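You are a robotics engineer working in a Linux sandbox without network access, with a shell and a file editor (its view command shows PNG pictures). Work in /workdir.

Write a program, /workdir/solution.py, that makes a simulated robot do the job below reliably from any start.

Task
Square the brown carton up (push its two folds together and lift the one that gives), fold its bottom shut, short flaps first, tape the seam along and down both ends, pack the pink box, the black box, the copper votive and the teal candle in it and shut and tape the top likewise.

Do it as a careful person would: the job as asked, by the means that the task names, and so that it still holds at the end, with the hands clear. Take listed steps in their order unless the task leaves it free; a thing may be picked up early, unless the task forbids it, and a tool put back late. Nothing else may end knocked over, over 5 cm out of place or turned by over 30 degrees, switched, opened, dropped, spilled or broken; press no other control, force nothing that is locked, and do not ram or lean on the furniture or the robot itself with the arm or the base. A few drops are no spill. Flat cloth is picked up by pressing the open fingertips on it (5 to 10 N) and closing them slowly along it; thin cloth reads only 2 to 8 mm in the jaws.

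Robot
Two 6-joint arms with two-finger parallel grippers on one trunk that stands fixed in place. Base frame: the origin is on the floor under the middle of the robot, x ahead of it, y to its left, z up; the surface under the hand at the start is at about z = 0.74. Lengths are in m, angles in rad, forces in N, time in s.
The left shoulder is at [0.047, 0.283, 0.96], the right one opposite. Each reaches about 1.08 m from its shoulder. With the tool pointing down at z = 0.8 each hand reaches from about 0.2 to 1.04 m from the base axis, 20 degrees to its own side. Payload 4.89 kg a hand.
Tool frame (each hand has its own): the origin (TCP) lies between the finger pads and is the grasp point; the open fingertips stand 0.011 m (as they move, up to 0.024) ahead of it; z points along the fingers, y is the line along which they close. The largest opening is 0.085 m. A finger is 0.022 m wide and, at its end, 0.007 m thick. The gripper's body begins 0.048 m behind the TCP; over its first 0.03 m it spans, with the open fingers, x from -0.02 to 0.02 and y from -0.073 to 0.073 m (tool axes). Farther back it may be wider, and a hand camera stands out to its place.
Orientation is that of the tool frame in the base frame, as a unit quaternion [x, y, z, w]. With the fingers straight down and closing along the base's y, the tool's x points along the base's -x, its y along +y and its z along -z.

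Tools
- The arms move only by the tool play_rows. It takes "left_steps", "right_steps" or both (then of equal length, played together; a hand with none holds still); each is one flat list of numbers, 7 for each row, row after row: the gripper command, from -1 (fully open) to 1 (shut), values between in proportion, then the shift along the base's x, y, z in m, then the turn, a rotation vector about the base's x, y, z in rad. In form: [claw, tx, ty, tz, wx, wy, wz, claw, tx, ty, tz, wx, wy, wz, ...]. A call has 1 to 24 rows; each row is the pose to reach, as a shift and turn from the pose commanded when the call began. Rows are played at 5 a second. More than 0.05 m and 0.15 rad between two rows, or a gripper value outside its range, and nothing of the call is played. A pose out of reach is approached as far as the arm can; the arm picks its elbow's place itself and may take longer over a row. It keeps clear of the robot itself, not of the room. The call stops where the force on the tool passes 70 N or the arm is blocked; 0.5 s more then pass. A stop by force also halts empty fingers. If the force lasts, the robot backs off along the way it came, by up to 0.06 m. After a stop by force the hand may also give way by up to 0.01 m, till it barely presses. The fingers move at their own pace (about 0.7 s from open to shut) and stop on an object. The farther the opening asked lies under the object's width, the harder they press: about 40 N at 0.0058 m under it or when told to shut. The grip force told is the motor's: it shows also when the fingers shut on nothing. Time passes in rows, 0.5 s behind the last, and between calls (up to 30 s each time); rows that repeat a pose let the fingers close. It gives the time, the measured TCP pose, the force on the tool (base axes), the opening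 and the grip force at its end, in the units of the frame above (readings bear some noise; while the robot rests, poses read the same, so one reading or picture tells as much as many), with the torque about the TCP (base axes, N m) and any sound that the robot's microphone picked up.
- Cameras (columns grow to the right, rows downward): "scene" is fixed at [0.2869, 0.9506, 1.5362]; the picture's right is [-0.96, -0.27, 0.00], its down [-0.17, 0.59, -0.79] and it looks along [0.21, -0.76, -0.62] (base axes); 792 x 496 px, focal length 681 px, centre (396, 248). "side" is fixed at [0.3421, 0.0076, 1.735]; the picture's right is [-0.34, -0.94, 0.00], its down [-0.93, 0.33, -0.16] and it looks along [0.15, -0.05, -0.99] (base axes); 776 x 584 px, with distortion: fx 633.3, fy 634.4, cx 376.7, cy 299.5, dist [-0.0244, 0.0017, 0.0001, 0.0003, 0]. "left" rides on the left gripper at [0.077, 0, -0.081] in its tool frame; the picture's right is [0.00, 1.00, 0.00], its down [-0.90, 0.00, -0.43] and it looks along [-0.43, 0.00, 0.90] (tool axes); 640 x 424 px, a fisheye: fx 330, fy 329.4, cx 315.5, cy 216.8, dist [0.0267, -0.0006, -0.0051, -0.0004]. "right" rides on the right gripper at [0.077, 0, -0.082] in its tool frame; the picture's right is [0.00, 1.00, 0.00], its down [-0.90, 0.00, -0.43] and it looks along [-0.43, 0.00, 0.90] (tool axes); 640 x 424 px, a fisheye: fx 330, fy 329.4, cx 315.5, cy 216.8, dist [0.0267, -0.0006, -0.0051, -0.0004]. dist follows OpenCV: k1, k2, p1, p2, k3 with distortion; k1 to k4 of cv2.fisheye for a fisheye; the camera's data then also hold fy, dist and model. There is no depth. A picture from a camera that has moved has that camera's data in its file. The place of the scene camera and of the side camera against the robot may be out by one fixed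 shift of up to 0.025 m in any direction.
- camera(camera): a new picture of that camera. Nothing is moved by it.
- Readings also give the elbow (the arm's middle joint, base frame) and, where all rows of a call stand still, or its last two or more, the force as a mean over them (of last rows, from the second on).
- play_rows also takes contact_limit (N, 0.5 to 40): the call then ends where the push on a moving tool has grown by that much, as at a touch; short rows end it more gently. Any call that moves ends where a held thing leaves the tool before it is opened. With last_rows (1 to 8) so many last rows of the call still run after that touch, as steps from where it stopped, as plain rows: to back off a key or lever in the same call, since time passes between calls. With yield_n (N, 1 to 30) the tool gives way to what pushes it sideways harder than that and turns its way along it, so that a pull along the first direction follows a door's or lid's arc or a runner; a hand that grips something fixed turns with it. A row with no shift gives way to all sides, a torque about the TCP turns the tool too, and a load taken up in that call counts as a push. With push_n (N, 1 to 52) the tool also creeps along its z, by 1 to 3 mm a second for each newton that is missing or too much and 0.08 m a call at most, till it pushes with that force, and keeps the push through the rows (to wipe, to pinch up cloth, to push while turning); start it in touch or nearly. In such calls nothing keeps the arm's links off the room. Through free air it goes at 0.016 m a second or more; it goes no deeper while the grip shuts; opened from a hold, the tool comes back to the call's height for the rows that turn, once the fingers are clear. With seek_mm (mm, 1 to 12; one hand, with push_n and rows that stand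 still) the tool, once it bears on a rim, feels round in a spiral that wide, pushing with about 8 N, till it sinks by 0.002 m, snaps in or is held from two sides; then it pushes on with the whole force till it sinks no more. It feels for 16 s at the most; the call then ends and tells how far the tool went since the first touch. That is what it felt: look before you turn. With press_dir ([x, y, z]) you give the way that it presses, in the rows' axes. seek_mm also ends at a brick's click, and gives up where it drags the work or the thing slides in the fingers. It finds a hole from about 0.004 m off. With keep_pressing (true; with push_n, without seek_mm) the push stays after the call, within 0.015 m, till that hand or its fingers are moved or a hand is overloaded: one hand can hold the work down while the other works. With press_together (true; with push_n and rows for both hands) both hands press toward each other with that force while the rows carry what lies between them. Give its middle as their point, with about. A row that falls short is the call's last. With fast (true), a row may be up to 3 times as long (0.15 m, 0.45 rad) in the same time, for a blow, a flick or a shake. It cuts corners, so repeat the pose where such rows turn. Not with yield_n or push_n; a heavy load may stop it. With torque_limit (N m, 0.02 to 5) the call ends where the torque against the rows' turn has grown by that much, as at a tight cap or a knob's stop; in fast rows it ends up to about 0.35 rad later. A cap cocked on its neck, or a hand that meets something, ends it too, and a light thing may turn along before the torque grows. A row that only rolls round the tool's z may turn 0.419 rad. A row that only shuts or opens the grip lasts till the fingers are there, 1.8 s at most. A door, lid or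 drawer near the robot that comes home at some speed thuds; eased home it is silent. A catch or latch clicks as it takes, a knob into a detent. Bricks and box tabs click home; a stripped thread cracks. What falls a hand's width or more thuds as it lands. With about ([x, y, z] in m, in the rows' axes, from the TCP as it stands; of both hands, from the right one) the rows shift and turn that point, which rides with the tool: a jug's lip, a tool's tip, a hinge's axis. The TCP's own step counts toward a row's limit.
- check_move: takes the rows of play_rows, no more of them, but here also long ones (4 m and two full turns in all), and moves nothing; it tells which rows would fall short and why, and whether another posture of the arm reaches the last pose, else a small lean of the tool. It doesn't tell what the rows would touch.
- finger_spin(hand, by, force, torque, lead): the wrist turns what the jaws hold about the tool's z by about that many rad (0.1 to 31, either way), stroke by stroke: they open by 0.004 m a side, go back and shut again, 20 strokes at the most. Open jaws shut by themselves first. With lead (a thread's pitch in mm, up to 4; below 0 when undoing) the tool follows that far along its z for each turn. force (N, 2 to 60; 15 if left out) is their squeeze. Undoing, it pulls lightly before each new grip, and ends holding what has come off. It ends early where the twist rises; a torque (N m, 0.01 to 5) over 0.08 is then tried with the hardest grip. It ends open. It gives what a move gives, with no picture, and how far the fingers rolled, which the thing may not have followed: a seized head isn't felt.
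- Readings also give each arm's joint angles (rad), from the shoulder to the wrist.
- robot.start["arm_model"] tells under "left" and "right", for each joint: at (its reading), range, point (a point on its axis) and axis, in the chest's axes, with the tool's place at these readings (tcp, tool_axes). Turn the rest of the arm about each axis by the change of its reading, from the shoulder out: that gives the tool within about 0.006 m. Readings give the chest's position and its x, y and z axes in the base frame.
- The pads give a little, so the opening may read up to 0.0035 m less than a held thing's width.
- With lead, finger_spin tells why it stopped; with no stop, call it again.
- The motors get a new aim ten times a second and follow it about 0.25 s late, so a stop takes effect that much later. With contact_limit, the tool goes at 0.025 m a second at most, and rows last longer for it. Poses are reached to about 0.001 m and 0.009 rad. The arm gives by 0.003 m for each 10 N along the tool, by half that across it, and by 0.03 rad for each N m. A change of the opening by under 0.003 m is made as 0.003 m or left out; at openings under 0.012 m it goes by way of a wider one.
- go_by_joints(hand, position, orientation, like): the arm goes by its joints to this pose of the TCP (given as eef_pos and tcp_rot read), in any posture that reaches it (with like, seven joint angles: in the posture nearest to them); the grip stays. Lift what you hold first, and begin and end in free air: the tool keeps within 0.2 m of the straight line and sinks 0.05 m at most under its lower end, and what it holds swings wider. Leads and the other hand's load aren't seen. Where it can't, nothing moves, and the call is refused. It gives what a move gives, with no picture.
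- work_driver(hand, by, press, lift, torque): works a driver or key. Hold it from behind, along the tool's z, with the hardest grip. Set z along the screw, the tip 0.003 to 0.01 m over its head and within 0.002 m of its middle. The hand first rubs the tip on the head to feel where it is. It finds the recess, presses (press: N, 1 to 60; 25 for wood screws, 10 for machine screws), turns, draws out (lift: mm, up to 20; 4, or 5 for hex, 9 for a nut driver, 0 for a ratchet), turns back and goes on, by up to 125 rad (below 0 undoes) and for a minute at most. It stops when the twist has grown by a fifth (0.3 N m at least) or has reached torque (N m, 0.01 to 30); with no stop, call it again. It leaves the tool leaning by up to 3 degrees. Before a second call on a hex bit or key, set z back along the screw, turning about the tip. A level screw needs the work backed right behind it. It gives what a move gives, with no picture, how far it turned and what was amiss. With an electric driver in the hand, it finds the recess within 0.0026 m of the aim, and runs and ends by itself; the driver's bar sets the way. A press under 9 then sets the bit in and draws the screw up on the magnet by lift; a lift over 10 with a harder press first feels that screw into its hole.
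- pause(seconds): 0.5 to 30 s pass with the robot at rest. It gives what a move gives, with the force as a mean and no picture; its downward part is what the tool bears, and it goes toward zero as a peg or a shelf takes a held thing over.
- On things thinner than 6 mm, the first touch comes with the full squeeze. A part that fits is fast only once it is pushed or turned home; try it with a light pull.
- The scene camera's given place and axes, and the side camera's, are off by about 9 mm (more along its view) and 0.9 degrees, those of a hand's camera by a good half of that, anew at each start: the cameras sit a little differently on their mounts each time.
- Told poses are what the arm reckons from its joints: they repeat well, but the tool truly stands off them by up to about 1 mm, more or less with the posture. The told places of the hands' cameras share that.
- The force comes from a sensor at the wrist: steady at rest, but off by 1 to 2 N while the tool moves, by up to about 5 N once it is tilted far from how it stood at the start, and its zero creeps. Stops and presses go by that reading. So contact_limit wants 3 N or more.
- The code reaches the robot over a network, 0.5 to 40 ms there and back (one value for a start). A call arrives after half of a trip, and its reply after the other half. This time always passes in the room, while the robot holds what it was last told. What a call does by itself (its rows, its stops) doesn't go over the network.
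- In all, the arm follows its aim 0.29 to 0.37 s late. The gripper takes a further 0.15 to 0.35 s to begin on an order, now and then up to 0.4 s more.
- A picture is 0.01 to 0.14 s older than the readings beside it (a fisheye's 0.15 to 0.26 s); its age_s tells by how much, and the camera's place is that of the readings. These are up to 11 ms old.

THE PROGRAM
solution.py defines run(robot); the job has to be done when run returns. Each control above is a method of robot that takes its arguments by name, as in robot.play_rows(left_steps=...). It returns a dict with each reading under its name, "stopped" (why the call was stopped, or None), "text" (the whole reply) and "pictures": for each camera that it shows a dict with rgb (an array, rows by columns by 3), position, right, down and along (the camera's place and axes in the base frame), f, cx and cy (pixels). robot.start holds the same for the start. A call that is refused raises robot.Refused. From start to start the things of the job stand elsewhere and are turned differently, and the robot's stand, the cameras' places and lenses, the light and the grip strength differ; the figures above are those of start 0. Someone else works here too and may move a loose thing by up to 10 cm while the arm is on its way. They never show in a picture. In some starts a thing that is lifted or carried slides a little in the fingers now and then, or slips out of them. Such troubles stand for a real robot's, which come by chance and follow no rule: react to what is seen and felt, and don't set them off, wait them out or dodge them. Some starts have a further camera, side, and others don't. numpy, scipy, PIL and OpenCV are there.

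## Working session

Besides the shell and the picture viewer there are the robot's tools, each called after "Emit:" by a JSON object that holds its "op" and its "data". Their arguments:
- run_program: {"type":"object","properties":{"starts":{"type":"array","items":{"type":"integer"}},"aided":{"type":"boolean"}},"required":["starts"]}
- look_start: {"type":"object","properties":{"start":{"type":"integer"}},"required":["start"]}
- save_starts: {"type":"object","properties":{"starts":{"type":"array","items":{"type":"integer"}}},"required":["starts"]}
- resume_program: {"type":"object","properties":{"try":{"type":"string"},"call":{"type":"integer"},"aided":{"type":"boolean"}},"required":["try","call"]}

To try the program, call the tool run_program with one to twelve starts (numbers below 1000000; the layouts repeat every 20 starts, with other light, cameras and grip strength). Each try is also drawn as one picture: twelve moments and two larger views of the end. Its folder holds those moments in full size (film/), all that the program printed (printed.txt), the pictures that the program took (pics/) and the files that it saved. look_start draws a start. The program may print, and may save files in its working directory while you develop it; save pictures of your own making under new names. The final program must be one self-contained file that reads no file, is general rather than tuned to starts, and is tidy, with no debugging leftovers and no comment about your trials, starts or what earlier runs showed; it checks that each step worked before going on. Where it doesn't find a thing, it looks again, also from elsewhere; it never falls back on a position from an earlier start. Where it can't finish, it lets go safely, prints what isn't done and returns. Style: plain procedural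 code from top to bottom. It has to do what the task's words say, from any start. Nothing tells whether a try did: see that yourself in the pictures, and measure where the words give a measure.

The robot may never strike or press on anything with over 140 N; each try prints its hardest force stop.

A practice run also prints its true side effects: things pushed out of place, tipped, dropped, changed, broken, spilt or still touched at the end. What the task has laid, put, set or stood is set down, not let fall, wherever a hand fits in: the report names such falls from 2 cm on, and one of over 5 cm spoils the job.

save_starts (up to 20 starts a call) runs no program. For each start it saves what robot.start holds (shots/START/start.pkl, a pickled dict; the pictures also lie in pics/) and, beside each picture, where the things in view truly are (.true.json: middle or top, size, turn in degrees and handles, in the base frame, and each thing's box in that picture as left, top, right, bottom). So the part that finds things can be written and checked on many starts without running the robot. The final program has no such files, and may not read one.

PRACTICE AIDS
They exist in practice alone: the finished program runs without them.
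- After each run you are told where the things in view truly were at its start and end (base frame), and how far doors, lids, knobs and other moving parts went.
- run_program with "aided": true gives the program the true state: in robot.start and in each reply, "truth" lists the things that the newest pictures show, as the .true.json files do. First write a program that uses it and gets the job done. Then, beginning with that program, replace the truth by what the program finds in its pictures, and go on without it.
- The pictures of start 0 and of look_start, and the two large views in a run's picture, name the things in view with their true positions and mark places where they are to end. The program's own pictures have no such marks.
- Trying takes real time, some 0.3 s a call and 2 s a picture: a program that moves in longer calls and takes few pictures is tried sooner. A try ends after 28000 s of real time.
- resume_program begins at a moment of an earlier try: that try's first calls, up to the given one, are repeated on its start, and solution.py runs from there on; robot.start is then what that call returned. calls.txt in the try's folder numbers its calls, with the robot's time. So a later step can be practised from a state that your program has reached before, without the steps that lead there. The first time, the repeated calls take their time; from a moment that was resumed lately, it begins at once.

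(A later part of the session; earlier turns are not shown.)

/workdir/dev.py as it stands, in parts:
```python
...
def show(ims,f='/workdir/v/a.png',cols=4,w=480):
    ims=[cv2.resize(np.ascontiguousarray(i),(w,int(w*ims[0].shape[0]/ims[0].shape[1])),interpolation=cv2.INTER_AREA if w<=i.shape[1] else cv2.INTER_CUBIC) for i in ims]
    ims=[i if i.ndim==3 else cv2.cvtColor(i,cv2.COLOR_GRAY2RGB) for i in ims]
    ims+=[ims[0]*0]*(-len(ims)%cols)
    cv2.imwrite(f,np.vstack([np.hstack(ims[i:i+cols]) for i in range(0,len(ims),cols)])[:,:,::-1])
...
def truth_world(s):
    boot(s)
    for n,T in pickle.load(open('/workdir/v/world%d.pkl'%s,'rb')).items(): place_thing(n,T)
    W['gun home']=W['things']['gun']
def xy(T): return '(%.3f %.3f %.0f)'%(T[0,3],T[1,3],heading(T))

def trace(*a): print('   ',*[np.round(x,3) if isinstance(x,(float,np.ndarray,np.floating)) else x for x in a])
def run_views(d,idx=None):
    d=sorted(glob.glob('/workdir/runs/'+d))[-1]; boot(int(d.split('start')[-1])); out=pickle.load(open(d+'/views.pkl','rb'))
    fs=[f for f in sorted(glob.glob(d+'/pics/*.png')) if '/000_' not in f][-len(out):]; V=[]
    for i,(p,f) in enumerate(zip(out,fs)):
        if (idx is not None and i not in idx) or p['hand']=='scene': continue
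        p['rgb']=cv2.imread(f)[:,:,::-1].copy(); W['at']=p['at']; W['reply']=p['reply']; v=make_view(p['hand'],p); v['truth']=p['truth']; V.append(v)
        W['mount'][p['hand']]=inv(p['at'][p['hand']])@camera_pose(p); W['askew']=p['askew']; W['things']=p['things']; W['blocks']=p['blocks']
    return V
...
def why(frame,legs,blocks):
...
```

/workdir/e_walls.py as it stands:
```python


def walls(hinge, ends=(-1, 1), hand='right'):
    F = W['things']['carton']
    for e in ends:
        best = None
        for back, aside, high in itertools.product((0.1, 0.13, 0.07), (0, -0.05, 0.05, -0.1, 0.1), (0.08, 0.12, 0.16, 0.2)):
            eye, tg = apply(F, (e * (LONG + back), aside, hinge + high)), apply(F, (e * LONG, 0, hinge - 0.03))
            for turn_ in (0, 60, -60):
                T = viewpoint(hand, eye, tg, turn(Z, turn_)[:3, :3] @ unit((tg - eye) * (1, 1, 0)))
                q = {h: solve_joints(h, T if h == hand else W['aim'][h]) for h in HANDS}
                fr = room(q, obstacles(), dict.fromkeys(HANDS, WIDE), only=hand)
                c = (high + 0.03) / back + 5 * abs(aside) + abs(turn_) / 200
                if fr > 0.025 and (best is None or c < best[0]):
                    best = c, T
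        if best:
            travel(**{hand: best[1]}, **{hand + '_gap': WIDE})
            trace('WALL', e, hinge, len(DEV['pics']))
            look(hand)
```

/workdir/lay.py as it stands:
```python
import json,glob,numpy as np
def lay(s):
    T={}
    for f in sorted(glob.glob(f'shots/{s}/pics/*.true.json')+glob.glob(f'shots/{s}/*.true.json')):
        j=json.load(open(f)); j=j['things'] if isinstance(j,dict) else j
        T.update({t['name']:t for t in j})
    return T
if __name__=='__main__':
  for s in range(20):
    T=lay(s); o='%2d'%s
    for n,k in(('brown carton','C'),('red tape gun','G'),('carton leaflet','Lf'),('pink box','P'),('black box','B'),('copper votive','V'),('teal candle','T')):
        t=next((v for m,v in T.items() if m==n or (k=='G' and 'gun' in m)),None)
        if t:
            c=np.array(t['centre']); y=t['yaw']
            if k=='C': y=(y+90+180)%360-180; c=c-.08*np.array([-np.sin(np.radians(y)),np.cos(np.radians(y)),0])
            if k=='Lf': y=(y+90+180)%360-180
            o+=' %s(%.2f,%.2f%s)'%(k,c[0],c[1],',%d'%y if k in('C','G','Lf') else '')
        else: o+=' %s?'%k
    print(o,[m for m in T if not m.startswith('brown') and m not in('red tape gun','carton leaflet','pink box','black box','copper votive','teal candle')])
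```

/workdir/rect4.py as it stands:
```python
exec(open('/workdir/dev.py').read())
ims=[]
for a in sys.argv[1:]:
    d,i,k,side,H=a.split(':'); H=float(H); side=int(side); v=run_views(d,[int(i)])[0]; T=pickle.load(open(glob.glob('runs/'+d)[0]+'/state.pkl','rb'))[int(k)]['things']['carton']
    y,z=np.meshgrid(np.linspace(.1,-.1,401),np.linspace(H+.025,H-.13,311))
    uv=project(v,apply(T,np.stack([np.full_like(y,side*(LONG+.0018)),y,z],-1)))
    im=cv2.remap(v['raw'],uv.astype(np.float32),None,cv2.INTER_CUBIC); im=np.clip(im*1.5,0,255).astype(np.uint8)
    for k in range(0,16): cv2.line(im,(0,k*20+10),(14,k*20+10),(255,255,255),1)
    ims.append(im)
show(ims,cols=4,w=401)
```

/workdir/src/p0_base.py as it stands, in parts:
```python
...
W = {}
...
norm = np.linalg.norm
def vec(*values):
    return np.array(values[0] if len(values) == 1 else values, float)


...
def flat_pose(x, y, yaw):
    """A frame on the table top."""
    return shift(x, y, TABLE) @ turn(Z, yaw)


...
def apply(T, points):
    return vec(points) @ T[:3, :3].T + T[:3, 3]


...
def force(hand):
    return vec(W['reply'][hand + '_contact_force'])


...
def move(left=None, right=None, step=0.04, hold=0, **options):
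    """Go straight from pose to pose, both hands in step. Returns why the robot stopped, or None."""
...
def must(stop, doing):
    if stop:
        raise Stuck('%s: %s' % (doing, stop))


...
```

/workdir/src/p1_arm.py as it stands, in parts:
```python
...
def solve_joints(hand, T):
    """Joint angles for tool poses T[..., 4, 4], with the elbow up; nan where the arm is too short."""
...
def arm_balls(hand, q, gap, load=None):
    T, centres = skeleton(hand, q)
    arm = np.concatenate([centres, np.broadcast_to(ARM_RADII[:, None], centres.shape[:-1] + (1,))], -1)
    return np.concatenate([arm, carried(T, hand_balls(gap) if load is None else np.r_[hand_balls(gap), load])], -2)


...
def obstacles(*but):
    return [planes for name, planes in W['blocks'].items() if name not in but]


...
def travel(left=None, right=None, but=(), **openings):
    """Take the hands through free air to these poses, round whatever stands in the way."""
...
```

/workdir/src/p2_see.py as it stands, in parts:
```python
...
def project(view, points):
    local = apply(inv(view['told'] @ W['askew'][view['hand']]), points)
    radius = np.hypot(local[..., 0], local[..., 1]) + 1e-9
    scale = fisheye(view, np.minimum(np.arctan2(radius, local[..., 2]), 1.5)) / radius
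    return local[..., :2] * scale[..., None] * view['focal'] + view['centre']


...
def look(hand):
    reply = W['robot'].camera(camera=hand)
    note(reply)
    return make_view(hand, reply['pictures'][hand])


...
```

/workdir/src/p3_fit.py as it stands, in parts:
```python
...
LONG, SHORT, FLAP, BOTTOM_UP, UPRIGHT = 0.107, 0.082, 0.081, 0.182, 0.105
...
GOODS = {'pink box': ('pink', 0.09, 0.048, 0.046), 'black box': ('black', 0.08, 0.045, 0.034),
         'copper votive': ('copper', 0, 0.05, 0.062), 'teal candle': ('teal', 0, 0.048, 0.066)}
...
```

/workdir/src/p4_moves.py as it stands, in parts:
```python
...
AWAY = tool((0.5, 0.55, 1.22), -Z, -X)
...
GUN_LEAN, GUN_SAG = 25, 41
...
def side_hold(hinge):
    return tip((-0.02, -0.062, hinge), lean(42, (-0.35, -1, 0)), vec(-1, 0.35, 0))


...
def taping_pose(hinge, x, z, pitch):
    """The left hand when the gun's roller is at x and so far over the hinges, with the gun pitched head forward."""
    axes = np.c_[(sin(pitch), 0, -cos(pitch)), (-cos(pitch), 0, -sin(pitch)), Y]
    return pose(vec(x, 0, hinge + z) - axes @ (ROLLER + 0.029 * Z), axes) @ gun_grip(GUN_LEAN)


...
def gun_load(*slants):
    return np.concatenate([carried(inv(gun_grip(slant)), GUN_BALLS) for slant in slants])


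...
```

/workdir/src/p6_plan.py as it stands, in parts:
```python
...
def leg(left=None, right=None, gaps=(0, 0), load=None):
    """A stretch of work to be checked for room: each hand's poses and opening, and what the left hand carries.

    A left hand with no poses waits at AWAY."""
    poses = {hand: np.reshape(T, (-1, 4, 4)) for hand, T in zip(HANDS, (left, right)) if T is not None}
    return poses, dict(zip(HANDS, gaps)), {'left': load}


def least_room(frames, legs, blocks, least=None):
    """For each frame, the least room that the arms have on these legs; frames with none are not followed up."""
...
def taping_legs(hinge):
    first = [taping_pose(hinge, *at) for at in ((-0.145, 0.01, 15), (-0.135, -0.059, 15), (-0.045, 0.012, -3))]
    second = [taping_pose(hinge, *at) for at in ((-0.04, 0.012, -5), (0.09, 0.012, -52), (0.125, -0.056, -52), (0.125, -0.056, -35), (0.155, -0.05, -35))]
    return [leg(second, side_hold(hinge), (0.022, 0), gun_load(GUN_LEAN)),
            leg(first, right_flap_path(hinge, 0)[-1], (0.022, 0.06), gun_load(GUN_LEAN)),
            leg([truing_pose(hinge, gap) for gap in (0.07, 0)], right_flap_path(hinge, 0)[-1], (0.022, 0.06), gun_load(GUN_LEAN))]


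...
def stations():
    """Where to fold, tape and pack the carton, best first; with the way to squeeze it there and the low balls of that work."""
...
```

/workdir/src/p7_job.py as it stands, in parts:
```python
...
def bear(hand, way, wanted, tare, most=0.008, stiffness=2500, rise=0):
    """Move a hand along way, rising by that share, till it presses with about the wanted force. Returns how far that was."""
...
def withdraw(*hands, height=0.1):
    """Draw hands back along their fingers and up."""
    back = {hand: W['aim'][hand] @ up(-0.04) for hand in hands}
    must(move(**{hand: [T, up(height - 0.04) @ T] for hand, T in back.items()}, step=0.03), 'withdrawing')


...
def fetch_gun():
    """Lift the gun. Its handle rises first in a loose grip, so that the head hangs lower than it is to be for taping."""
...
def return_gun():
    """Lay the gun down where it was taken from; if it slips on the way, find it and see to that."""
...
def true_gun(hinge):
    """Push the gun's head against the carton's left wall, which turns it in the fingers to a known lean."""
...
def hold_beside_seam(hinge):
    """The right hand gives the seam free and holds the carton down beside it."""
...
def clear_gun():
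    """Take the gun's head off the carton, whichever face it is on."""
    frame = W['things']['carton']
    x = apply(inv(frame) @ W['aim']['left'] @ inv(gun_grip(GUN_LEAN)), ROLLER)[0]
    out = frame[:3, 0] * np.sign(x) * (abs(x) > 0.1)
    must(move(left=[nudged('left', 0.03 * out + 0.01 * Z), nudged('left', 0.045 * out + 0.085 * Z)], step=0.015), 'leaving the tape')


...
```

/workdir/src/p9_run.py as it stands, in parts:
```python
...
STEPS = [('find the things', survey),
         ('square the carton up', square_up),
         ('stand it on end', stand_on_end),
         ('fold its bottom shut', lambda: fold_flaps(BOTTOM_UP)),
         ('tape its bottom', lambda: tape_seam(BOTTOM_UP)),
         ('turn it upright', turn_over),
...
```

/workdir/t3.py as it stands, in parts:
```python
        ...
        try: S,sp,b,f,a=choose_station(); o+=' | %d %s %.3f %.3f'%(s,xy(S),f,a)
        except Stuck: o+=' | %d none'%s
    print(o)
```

```bash
cd /workdir && for s in 110 112; do for t in $(grep "near, top" runs/049_start$s/log.txt | awk '{print $1}' | head -3); do echo "-- $s"; ./tl 049_start$s $(python3 -c "print($t-16,$t+9)") | tail -n +2; done; done | cut -c1-70; grep -h WALL runs/049_start1{10,02,03,11}/log.txt | tr '\n' ';'
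```

```text
-- 110
342 240,-1,155 F-1.8,-1,-2.7 o22g26 R-3,20 rip
342.5 tape heard 6 0 True
344 242,0,149 F1.2,-1,-1.0 o22g26 R-3,20 rip
345 239,0,150 F2.4,-1,-2.1 o22g26 R-3,20 
346 237,0,150 F3.1,-1,-2.1 o23g27 R-3,20 
348 237,0,150 F3.2,-1,-1.9 o23g27 R-3,20 
349 236,0,139 F3.4,-1,-2.0 o23g27 R-3,20 
350 235,1,140 F3.6,-1,-2.8 o23g27 R-3,20 
352 233,0,140 F3.8,-1,-2.0 o23g26 R-3,20 rip
353 233,0,140 F3.5,-1,-2.2 o23g27 R-3,20 
353.0 tape heard 2 0 True
356 232,0,92 F3.2,-0,-1.2 o23g26 R-3,20 rip
355.7 near, top, far -0.113 0.005 0.103 4.078
358 212,1,110 F10.0,-1,2.6 o23g27 R-4,20 
359 200,2,121 F9.8,-1,3.6 o24g27 R-3,20 
361 188,0,133 F8.0,-0,3.6 o24g27 R-3,20 
363 170,1,146 F3.8,-1,-1.4 o24g26 R-3,20 
-- 110
490 217,0,160 F-1.7,0,6.6 o22g27 R-0,20 
492 241,-1,159 F-2.1,-0,4.4 o22g27 R-0,20 rip
493 245,1,157 F-2.5,-0,-3.1 o22g26 R-1,21 
493.1 tape heard 8 0 True
494 246,0,152 F0.1,-0,-1.6 o22g26 R-1,21 
496 243,0,151 F1.6,-0,-2.5 o22g27 R-1,20 
497 240,1,152 F2.5,-0,-2.2 o23g27 R-1,21 rip
498 240,1,143 F1.9,-0,-1.6 o23g27 R-1,21 
500 238,1,143 F2.7,0,-2.2 o23g27 R-1,21 
501 237,1,142 F3.1,0,-1.9 o23g27 R-1,21 rip
501.0 tape heard 2 0 True
504 237,1,95 F2.2,-0,-2.0 o23g27 R-1,21 rip
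503.7 near, top, far -0.111 0.008 0.108 3.917
506 216,2,113 F9.1,1,2.1 o23g27 R-1,21 
508 204,2,123 F9.1,-0,2.6 o24g27 R-2,20 
509 192,1,136 F6.4,-1,1.5 o24g27 R-2,21 
511 175,1,148 F4.0,-0,-0.5 o24g27 R-2,21 
-- 110
615 217,0,157 F-1.0,0,7.2 o22g26 R1,18 
616 217,0,158 F-2.0,-0,5.5 o22g26 R1,18 
618 242,1,156 F-1.6,-0,-2.5 o22g26 R1,18 rip
618.0 tape heard 9 0 True
619 243,0,150 F1.4,-0,-1.2 o22g27 R0,19 rip
621 241,1,150 F1.3,-1,-1.8 o22g26 R0,19 
622 240,0,150 F2.4,-1,-1.9 o22g27 R0,19 
623 240,1,140 F1.6,0,-2.5 o22g26 R0,19 
625 237,2,140 F2.9,0,-2.2 o23g26 R0,19 
626 236,2,140 F2.8,-0,-2.2 o23g27 R0,19 
626.0 tape heard 1 0 True
629 236,1,92 F1.5,0,-1.7 o23g27 R0,18 rip
628.7 near, top, far -0.112 0.006 0.107 3.483
631 216,1,110 F7.6,1,1.9 o23g27 R-1,19 snap
633 257,0,193 F-2.1,-0,-3.0 o22g26 R0,18 
635 257,0,193 F-1.7,0,-2.9 o22g27 R2,1 
-- 112
333 216,0,161 F0.9,1,3.9 o22g21 R-2,17 
335 241,1,160 F2.3,1,3.1 o22g22 R-2,17 rip
336 244,0,159 F0.4,1,-4.2 o22g21 R-2,17 
336.3 tape heard 6 0 True
338 244,1,153 F3.5,1,-3.1 o22g21 R-3,18 
339 243,0,153 F3.6,1,-3.8 o22g22 R-2,18 
340 240,1,153 F3.9,1,-4.5 o22g22 R-3,18 
341 239,0,153 F4.1,0,-4.7 o23g22 R-3,18 
343 239,0,143 F3.2,1,-3.6 o23g22 R-3,18 
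344 236,0,143 F4.0,1,-3.1 o23g22 R-3,18 
343.8 tape heard 0 0 True
346 235,1,96 F4.0,1,-4.3 o24g22 R-3,18 
346.5 near, top, far -0.112 0.01 0.107 3.178
348 216,1,114 F10.4,1,-0.4 o24g22 R-3,18 
350 203,1,124 F10.2,1,0.6 o24g21 R-3,18 
352 190,1,136 F7.6,0,0.7 o24g22 R-3,18 
354 172,1,149 F4.1,1,-1.7 o24g22 R-3,18 snap
-- 112
451 217,-1,163 F0.8,2,0.3 o22g21 R-1,17 rip
452 217,0,160 F1.2,1,4.5 o22g21 R-1,18 
454 246,0,158 F0.2,1,-4.2 o22g22 R-1,18 rip
454.0 tape heard 8 0 True
455 247,0,153 F2.2,1,-2.8 o22g21 R-1,18 rip
456 242,1,152 F4.6,1,-2.8 o23g21 R-1,18 
458 242,0,153 F4.1,2,-3.1 o23g22 R-1,18 
459 242,1,142 F4.0,1,-2.2 o23g22 R-1,18 
460 238,1,143 F4.0,0,-3.1 o24g22 R-1,18 
460.3 tape heard 1 0 True
463 238,1,95 F4.0,1,-3.1 o24g22 R-1,18 
462.9 near, top, far -0.107 0.01 0.109 2.756
465 218,2,113 F10.4,1,1.4 o24g22 R-2,18 
467 205,2,124 F10.2,2,1.3 o24g22 R-2,18 
468 193,2,136 F7.5,2,0.7 o24g22 R-2,18 snap
471 236,0,220 F0.8,1,-3.9 o22g22 R-2,18 
-- 112
584 219,0,161 F0.7,1,4.7 o22g22 R-1,17 
586 251,0,159 F0.2,2,-4.3 o22g21 R-1,18 rip
586.4 tape heard 8 0 True
588 252,1,153 F1.5,1,-4.1 o22g21 R-2,18 
590 246,1,153 F4.3,1,-3.5 o22g22 R-1,17 
591 246,0,153 F4.6,2,-3.3 o23g22 R-1,18 
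592 245,0,143 F4.0,2,-4.2 o23g22 R-1,18 
594 242,0,143 F4.1,2,-3.6 o23g21 R-1,18 
595 242,0,143 F3.9,2,-3.9 o23g22 R-1,18 
594.8 tape heard 0 0 True
598 241,0,96 F4.0,2,-3.9 o23g22 R-1,18 
597.5 near, top, far -0.103 0.01 0.113 3.297
600 221,1,113 F9.6,1,-0.5 o24g22 R-2,18 
601 210,1,125 F9.6,1,0.1 o24g22 R-2,18 
603 196,1,136 F8.4,1,-0.6 o24g21 R-2,18 
605 179,0,150 F4.4,2,-1.4 o24g22 R-2,17 snap
 662.4 WALL -1 0.182 30; 669.2 WALL 1 0.182 31;1082.4 WALL -1 0.105 49;1090.5 WALL 1 0.105 50; 419.2 WALL -1 0.182 31; 426.4 WALL 1 0.182 32; 900.8 WALL -1 0.105 59; 908.2 WALL 1 0.105 60; 400.3 WALL -1 0.182 23; 406.2 WALL 1 0.182 24; 842.9 WALL -1 0.105 50; 848.3 WALL 1 0.105 51; 409.2 WALL -1 0.182 28; 416.1 WALL 1 0.182 29; 863.1 WALL -1 0.105 53; 870.2 WALL 1 0.105 54;
```

```bash
cd /workdir && cat > t9.py <<'E'
exec(open('dev.py').read())
import io,contextlib
for s in (0,2,5,10,12,14,16,19):
    truth_world(s); S=flat_pose(*{0:(.52,0,8),2:(.5,.06,16),5:(.5,.02,8),10:(.44,-.02,0),12:(.5,.02,8),14:(.54,.04,8),16:(.42,-.02,16),19:(.44,.04,16)}[s])
    bl=[n for n in W['blocks'] if n not in ('carton','gun') and n not in GOODS]
    print(s)
    why(S,[leg([taping_pose(h,0.115,-0.05,p)],side_hold(h),(0.022,0),gun_load(GUN_LEAN)) for h,p in ((BOTTOM_UP,-72),(UPRIGHT,-60),(UPRIGHT,-72))],bl)
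    T=S@taping_pose(UPRIGHT,0.115,-0.05,-72); q=solve_joints('left',T); b=arm_balls('left',q,0.022); k=(b[:,2]-b[:,3]).argmin(); print('    q',np.degrees(q).round(),'lowest ball',k,b[k].round(3))
E
python3 t9.py; python3 - <<'E'
import os; os.chdir('/workdir')
exec(open('/workdir/dev.py').read())
V=run_views('049_start112'); G=W['things']['gun']
ims=[]
for v in V:
    if v['hand']!='left': continue
    d=norm(v['told'][:3,3]-G[:3,3])
    if d<0.3 and len(ims)<1: ims.append(v)
v=ims[0]
x,y=np.meshgrid(np.linspace(-.17,.17,1021),np.linspace(.08,-.08,481))
uv=project(v,apply(G,np.stack([x,y,np.full_like(x,0.041)],-1)))
im=cv2.remap(v['raw'],uv.astype(np.float32),None,cv2.INTER_CUBIC)
for k in range(0,35): cv2.line(im,(k*30,0),(k*30,20 if (k-17)%5==0 else 8),(255,255,0),1)
show([im,cv2.resize(v['raw'],(1021,481))],cols=1,w=900)
E
```

```text
0
   leg 0 lj4=24 l:leaflet=27
   leg 1 lj4=29
   leg 2 l:leaflet=-17 lj4=24
    q [  1.  68.  39.  44.  17. 100.] lowest ball 45 [0.843 0.115 0.846 0.014]
2
   leg 0 l:wall be=-9 l:leaflet=2 lj4=24
   leg 1 l:leaflet=14 l:wall be=22 lj4=29
   leg 2 l:leaflet=-42 l:wall be=-9 lj4=24
    q [ -7.  56.  63.  56.  17. 100.] lowest ball 45 [0.804 0.219 0.846 0.014]
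5
   leg 0 l:leaflet=3 l:wall be=23 lj4=31
   leg 1 l:leaflet=15 lj4=34
   leg 2 l:leaflet=-41 l:wall be=23 lj4=31
    q [-0. 64. 47. 46. 18. 98.] lowest ball 45 [0.823 0.135 0.846 0.014]
10
   leg 0 l:leaflet=-34 l:wall be=2
   leg 1 l:leaflet=-21 l:wall be=34
   leg 2 l:leaflet=-78 l:wall be=2
    q [ 6. 63. 48. 45. 19. 96.] lowest ball 45 [0.776 0.049 0.846 0.014]
12
   leg 0 lj4=31
   leg 1 lj4=34
   leg 2 lj4=31
    q [-0. 64. 47. 46. 18. 98.] lowest ball 45 [0.823 0.135 0.846 0.014]
14
   leg 0 r:lamp be=26
   leg 1 r:lamp be=26
   leg 2 r:lamp be=26
    q [-2. 72. 30. 35. 19. 96.] lowest ball 45 [0.863 0.155 0.846 0.014]
16
   leg 0 l:leaflet=-13 lj4=-2 l:wall be=23
   leg 1 l:leaflet=-2 lj4=9
   leg 2 l:leaflet=-58 lj4=-2 l:wall be=23
    q [ -1.  47.  85.  82.  12. 113.] lowest ball 45 [0.724 0.139 0.846 0.014]
19
   leg 0 l:leaflet=-19 l:wall be=2 lj4=20
   leg 1 l:leaflet=-7 lj4=24 l:wall be=32
   leg 2 l:leaflet=-55 l:wall be=2 lj4=20
    q [ -6.  49.  78.  66.  16. 101.] lowest ball 45 [0.744 0.199 0.846 0.014]
```

View /workdir/v/a.png

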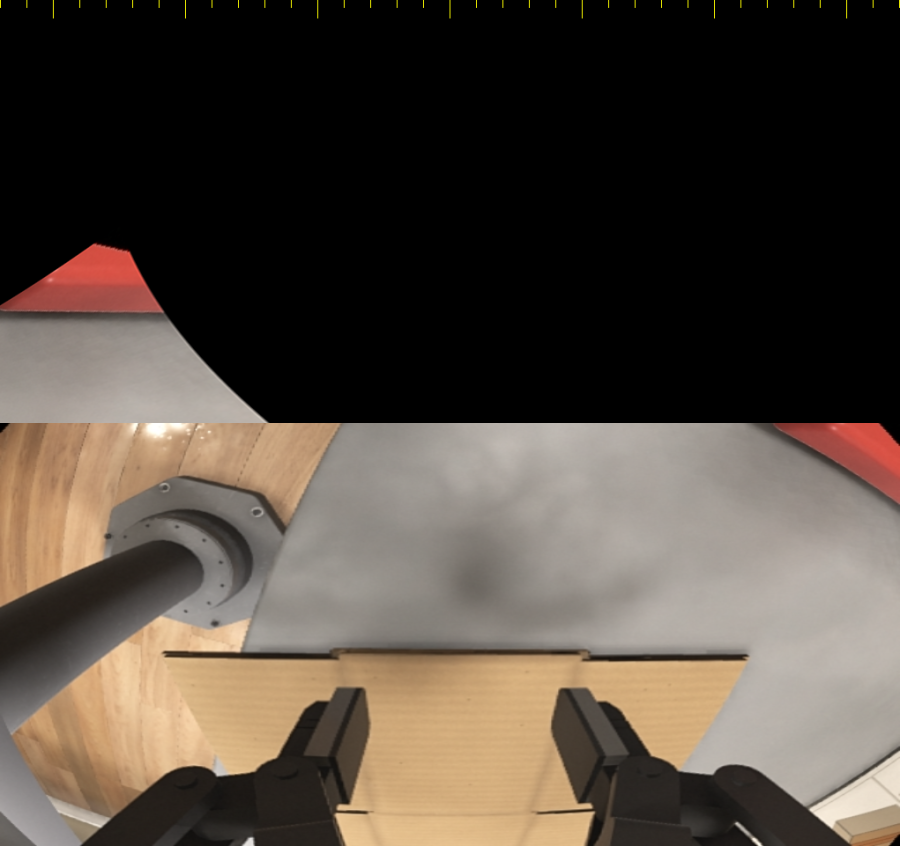

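```bash
cd /workdir && grep -B1 "gun \[" runs/049_start112/log.txt | grep pic | head -2 | cut -c1-30; python3 - <<'E'
import os,re; os.chdir('/workdir')
exec(open('/workdir/dev.py').read())
L=open('runs/049_start112/log.txt').read().split('\n'); i=[k for k,l in enumerate(L) if 'gun [' in l][1]; n=int(L[i-1].split()[2])
v=run_views('049_start112',[n])[0]; G=W['things']['gun']
x,y=np.meshgrid(np.linspace(-.17,.17,1021),np.linspace(.08,-.08,481))
uv=project(v,apply(G,np.stack([x,y,np.full_like(x,0.041)],-1)))
im=cv2.remap(v['raw'],uv.astype(np.float32),None,cv2.INTER_CUBIC)
for k in range(0,35): cv2.line(im,(k*30,0),(k*30,20 if (k-17)%5==0 else 8),(255,255,0),1)
for k in range(0,17): cv2.line(im,(0,k*30),(20 if (k-8)%5==0 else 8,k*30),(255,255,0),1)
show([im],cols=1,w=1021)
E
```

```text
 254.5   pic 21 left TRUE [0.4
 381.6   pic 24 left TRUE [0.4
```

View /workdir/v/a.png

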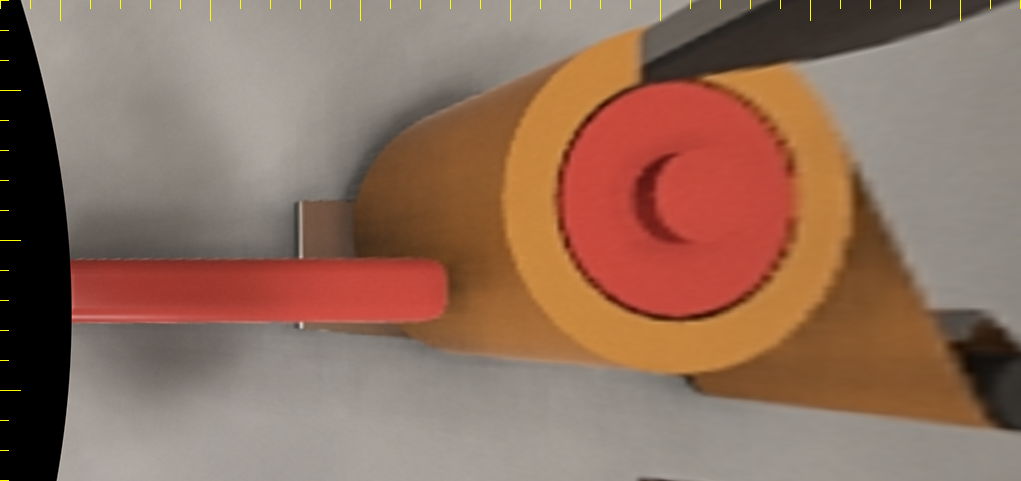

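```bash
cd /workdir && cat > t9.py <<'E'
exec(open('dev.py').read())
for s in map(int,sys.argv[1:]):
    o='%d'%s
    for GUN_LEAN in (25,31,36,40):
        truth_world(s); st=stations()
        if not st: o+=' | %d none'%GUN_LEAN; continue
        S=st[0][0]
        r=least_room(S[None],taping_legs(UPRIGHT)+taping_legs(BOTTOM_UP),obstacles('carton','gun',*GOODS))[0]
        r2=least_room(S[None],[leg([taping_pose(UPRIGHT,0.115,-0.05,-58)],side_hold(UPRIGHT),(0.022,0),gun_load(GUN_LEAN))],obstacles('carton','gun',*GOODS))[0]
        o+=' | %d n=%d %s %.0f %.0f'%(GUN_LEAN,len(st),xy(S).replace('0.','.'),r*1000,r2*1000)
    print(o)
E
timeout 570 ./par t9.py
```

```text
0 | 25 n=130 (.520 .000 8) 26 30 | 31 n=126 (.520 .020 8) 26 40 | 36 n=127 (.520 .040 8) 26 32 | 40 n=125 (.520 .040 8) 26 26
1 | 25 n=95 (.520 .040 8) 26 40 | 31 n=101 (.520 .040 8) 26 40 | 36 n=104 (.520 .040 8) 26 40 | 40 n=108 (.520 .100 16) 26 40
2 | 25 n=81 (.500 .060 16) 26 21 | 31 n=75 (.500 .060 16) 26 18 | 36 n=73 (.500 .080 16) 23 14 | 40 n=66 (.480 .060 16) 26 20
3 | 25 n=1 (.540 -.020 16) 12 11 | 31 none | 36 none | 40 none
4 | 25 n=35 (.440 .000 16) 11 13 | 31 n=31 (.440 .000 16) 11 10 | 36 n=21 (.440 .000 16) 11 7 | 40 n=18 (.440 .000 16) 11 5
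5 | 25 n=96 (.500 .020 8) 26 22 | 31 n=104 (.500 .020 8) 26 17 | 36 n=117 (.480 .020 8) 26 24 | 40 n=118 (.520 .100 16) 24 13
6 | 25 n=17 (.420 -.020 8) 11 10 | 31 n=19 (.420 -.020 8) 11 7 | 36 n=19 (.420 .020 8) 11 7 | 40 n=13 (.420 .020 8) 11 2
7 | 25 n=149 (.500 .060 16) 26 30 | 31 n=151 (.500 .060 16) 26 40 | 36 n=159 (.500 .060 16) 26 40 | 40 n=162 (.500 .060 16) 26 37
8 | 25 n=68 (.460 .040 16) 14 25 | 31 n=68 (.460 .040 16) 14 26 | 36 n=67 (.460 .040 16) 14 23 | 40 n=62 (.460 .040 16) 14 20
9 | 25 n=57 (.460 -.040 16) 14 8 | 31 n=58 (.460 -.040 16) 14 16 | 36 n=51 (.460 -.040 16) 14 16 | 40 n=47 (.540 .040 8) 26 26
10 | 25 n=8 (.440 -.020 0) 9 -11 | 31 n=9 (.440 .020 8) 11 1 | 36 n=11 (.440 .020 8) 11 -7 | 40 n=11 (.440 .020 8) 11 -12
11 | 25 n=8 (.440 -.020 0) 11 8 | 31 n=9 (.440 -.020 0) 11 1 | 36 n=13 (.440 -.020 0) 11 -5 | 40 n=15 (.420 .000 0) 11 5
12 | 25 n=59 (.500 .020 8) 26 35 | 31 n=66 (.500 .020 8) 26 40 | 36 n=70 (.500 .020 8) 26 40 | 40 n=78 (.520 .080 8) 18 40
13 | 25 n=78 (.500 .060 16) 26 22 | 31 n=75 (.500 .060 16) 26 19 | 36 n=73 (.480 .060 16) 26 32 | 40 n=67 (.480 .060 16) 26 22
14 | 25 n=60 (.540 .040 8) 26 26 | 31 n=61 (.540 .040 8) 26 26 | 36 n=54 (.540 .040 8) 26 26 | 40 n=50 (.540 .040 8) 26 26
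15 | 25 n=64 (.480 .040 16) 17 7 | 31 n=59 (.480 .040 16) 14 4 | 36 n=60 (.480 .040 16) 12 -0 | 40 n=57 (.480 .080 16) 5 -6
16 | 25 n=13 (.420 -.020 16) 11 5 | 31 n=9 (.420 -.020 16) 11 2 | 36 n=7 (.420 -.020 16) 11 -7 | 40 n=5 (.420 -.020 16) 9 -13
17 | 25 n=207 (.480 .020 16) 23 19 | 31 n=202 (.480 .020 16) 26 40 | 36 n=199 (.500 .040 8) 26 25 | 40 n=195 (.500 .060 8) 22 11
18 | 25 n=174 (.480 .000 8) 26 9 | 31 n=161 (.480 .000 8) 21 -1 | 36 n=149 (.480 .020 16) 26 25 | 40 n=143 (.480 .040 16) 26 21
19 | 25 n=7 (.440 .040 16) 10 -0 | 31 n=7 (.440 .040 16) 7 -6 | 36 n=5 (.440 .040 16) 6 -15 | 40 n=5 (.440 .040 16) 4 -22
```

```bash
cd /workdir && python3 rect4.py 049_start110:30:5:-1:0.182 049_start110:31:5:1:0.182 049_start110:49:10:-1:0.105 049_start110:50:10:1:0.105 049_start102:31:5:-1:0.182 049_start102:32:5:1:0.182 049_start102:59:10:-1:0.105 049_start102:60:10:1:0.105 049_start103:23:5:-1:0.182 049_start103:24:5:1:0.182 049_start103:50:10:-1:0.105 049_start103:51:10:1:0.105 049_start111:28:5:-1:0.182 049_start111:29:5:1:0.182 049_start111:53:10:-1:0.105 049_start111:54:10:1:0.105
```

```text
(no output)
```

View /workdir/v/a.png

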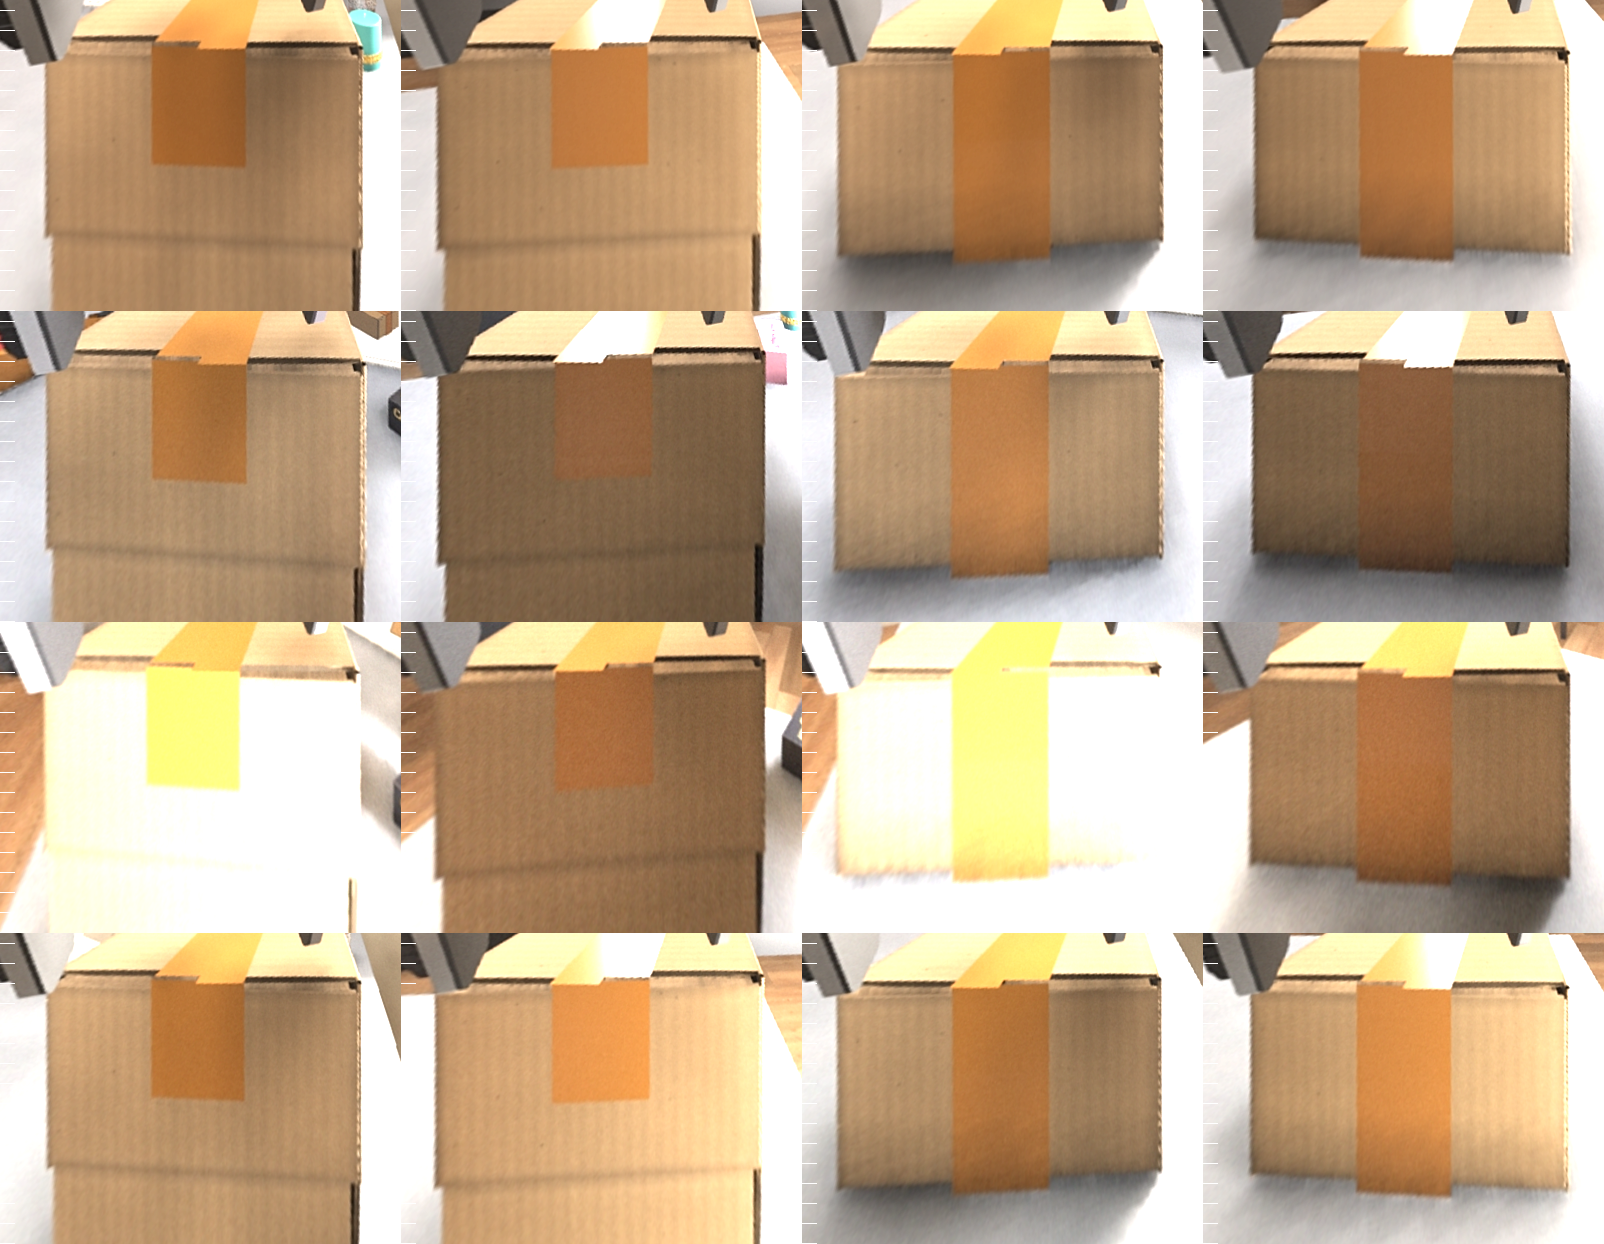

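```bash
cd /workdir && cat e_walls.py > e_z.py; cat >> e_z.py <<'E'

GUN_LEAN = 36


def exp4():
    hinge = BOTTOM_UP
    frame = W['things']['carton']
    ahead = frame[:3, 0]
    fetch_gun()
    look('left')
    bear('right', -Z, 12, W['tare'])
    true_gun(hinge)
    look('left')

    def roll(*points, step=0.006):
        must(move(left=[frame @ taping_pose(hinge, *point) for point in points], step=step, hold=2), 'taping')

    travel(left=frame @ taping_pose(hinge, -0.145, 0.01, 15))
    roll((-0.135, -0.059, 15), step=0.015)
    tare = force('left')
    roll((-0.119, -0.048, 15))
    near = -0.119 + bear('left', ahead, 5.8, tare, 0.016, 800, 0.7)
    roll((near, -0.042 + 0.7 * (near + 0.119), 15))
    roll((near, 0.004, 15), (near - 0.002, 0.012, 12), (near + 0.002, 0.019, 6), (near + 0.012, 0.019, 0), (near + 0.013, 0.013, 0))
    top = 0.013 - bear('left', -Z, 8, tare, 0.014)
    trace('NEAR, TOP', near, top)
    for x, pitch in ((-0.07, -3), (-0.04, -5), (0.02, -5), (0.06, -20), (0.075, -35), (0.09, -50)):
        roll((x, top, pitch), step=0.008)
        if x == -0.04 and W['grip']['right'] > 0:
            hold_beside_seam(hinge)
        top -= bear('left', -Z, 7.5, tare, 0.004, 2500 + 28 * pitch)
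    roll((0.127, top, -50))
    for pitch in (-50, -58, -66):
        roll((0.13, top - 0.016, pitch))
        tare = force('left')
        out = []
        for far in (0.122, 0.119, 0.116, 0.113, 0.110, 0.107, 0.104):
            roll((far, top - 0.016, pitch))
            out.append((force('left') - tare) @ ahead)
        trace('RAMP', pitch, vec(out))
        roll((0.13, top - 0.016, pitch))
    roll((0.13, top - 0.016, -50))
    roll((0.11, top - 0.016, -50))
    for depth in (0.028, 0.04, 0.052, 0.062):
        roll((0.11, top - depth, -50))
    for pitch in (-46, -43, -40, -37, -34):
        roll((0.11, top - 0.062, pitch))
        trace('PITCH', pitch)
        if 'snap' in W['reply']['text']:
            break
    clear_gun()
    look('left')
    withdraw('right')
    return_gun()
    travel(left=AWAY)
    walls(hinge)
    raise SystemExit


STEPS[4] = ('exp', exp4)
E
EXP=e_z.py ./mk 4 049_start112 4
```

```text
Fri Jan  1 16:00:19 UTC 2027
resume 049_start112 call ['98', '250.0', 's', 'play_rows']
```

Emit:
{"op": "resume_program", "data": {"try": "049_start112", "call": 98, "aided": true}}

```text
start 112: the program ran to its end; ended at 426 s after 102 calls; force stops 0; side effects: none; picture: runs/050_start112/film.png
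truly, at the start (base frame, m): brown carton middle [0.471, 0.255, 0.742], turned -66.0 degrees; pink box middle [0.632, -0.01, 0.763], turned 23.0 degrees; brown carton inside top [0.431, 0.237, 0.823], turned -66.0 degrees; black box middle [0.755, 0.015, 0.757], turned 38.0 degrees; copper votive middle [0.46, -0.088, 0.771], turned 180.0 degrees; teal candle middle [0.609, -0.108, 0.773], turned -73.0 degrees; brown carton left top flap middle [0.541, 0.313, 0.748], turned to 0.0 degrees (shut 90.0, open 0.0); red tape gun middle [0.61, 0.554, 0.769], turned 8.0 degrees; brown carton front top flap middle [0.555, 0.291, 0.742], turned to 0.0 degrees (shut 90.0, open 0.0); brown carton left wall middle [0.461, 0.278, 0.748], turned to 2.0 degrees (shut 90.0, open 0.0); video lamp middle [0.741, -0.45, 0.513], turned 90.0 degrees; brown carton right wall middle [0.546, 0.085, 0.745], turned to 2.0 degrees (shut 90.0, open 0.0); brown carton right top flap middle [0.626, 0.121, 0.745], turned to -0.0 degrees (shut 90.0, open 0.0); brown carton right bottom flap middle [0.466, 0.05, 0.745], turned to -0.0 degrees (shut 90.0, open 0.0); brown carton back wall middle [0.536, 0.108, 0.751], turned to 178.0 degrees (shut 90.0, open 0.0); brown carton back top flap middle [0.62, 0.145, 0.751], turned to 0.0 degrees (shut 90.0, open 0.0)
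truly, at the end (base frame, m): brown carton middle [0.483, 0.092, 0.871], turned -167.0 degrees; pink box middle [0.719, -0.094, 0.763], turned 150.0 degrees; brown carton inside top [0.502, 0.013, 0.916], turned -167.0 degrees; black box middle [0.755, 0.015, 0.757], turned 38.0 degrees; copper votive middle [0.735, 0.113, 0.771], turned 93.0 degrees; teal candle middle [0.842, -0.082, 0.773], turned -147.0 degrees; brown carton left bottom flap middle [0.563, 0.029, 0.918], turned to 89.8 degrees (shut 90.0, open 0.0); brown carton left wall middle [0.603, 0.036, 0.871], turned to 87.7 degrees (shut 90.0, open 0.0); brown carton back bottom flap middle [0.505, -0.029, 0.922], turned to 90.1 degrees (shut 90.0, open 0.0); brown carton front bottom flap middle [0.493, 0.053, 0.922], turned to 90.0 degrees (shut 90.0, open 0.0); brown carton left top flap middle [0.603, 0.036, 0.784], turned to -0.0 degrees (shut 90.0, open 0.0); brown carton back wall middle [0.515, -0.068, 0.871], turned to 92.3 degrees (shut 90.0, open 0.0); brown carton right bottom flap middle [0.435, -0.004, 0.918], turned to 89.8 degrees (shut 90.0, open 0.0); brown carton back top flap middle [0.514, -0.067, 0.78], turned to 1.9 degrees (shut 90.0, open 0.0); brown carton front top flap middle [0.484, 0.092, 0.78], turned to 1.3 degrees (shut 90.0, open 0.0); brown carton right wall middle [0.395, -0.012, 0.871], turned to 87.7 degrees (shut 90.0, open 0.0)
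truly, parts that move: brown carton left top flap turns from 90 (shut) to 0 (open) degrees: 0 at the start, 0 to 0 on the way, -0 at the end; brown carton front top flap turns from 90 (shut) to 0 (open) degrees: 0 at the start, -0.1 to 3.4 on the way, 1.3 at the end; brown carton left wall turns from 90 (shut) to 0 (open) degrees: 2 at the start, 2 to 135 on the way, 87.7 at the end; brown carton right wall turns from 90 (shut) to 0 (open) degrees: 2 at the start, 2 to 135 on the way, 87.7 at the end; brown carton right top flap turns from 90 (shut) to 0 (open) degrees: -0 at the start, -0 to -0 on the way, 0 at the end; brown carton right bottom flap turns from 90 (shut) to 0 (open) degrees: -0 at the start, -1.8 to 92.8 on the way, 89.8 at the end; brown carton back wall turns from 90 (shut) to 0 (open) degrees: 178 at the start, 45 to 178 on the way, 92.3 at the end; brown carton back top flap turns from 90 (shut) to 0 (open) degrees: 0 at the start, 0 to 3 on the way, 1.9 at the end
FAILED 4 exp SystemExit() t=426
```

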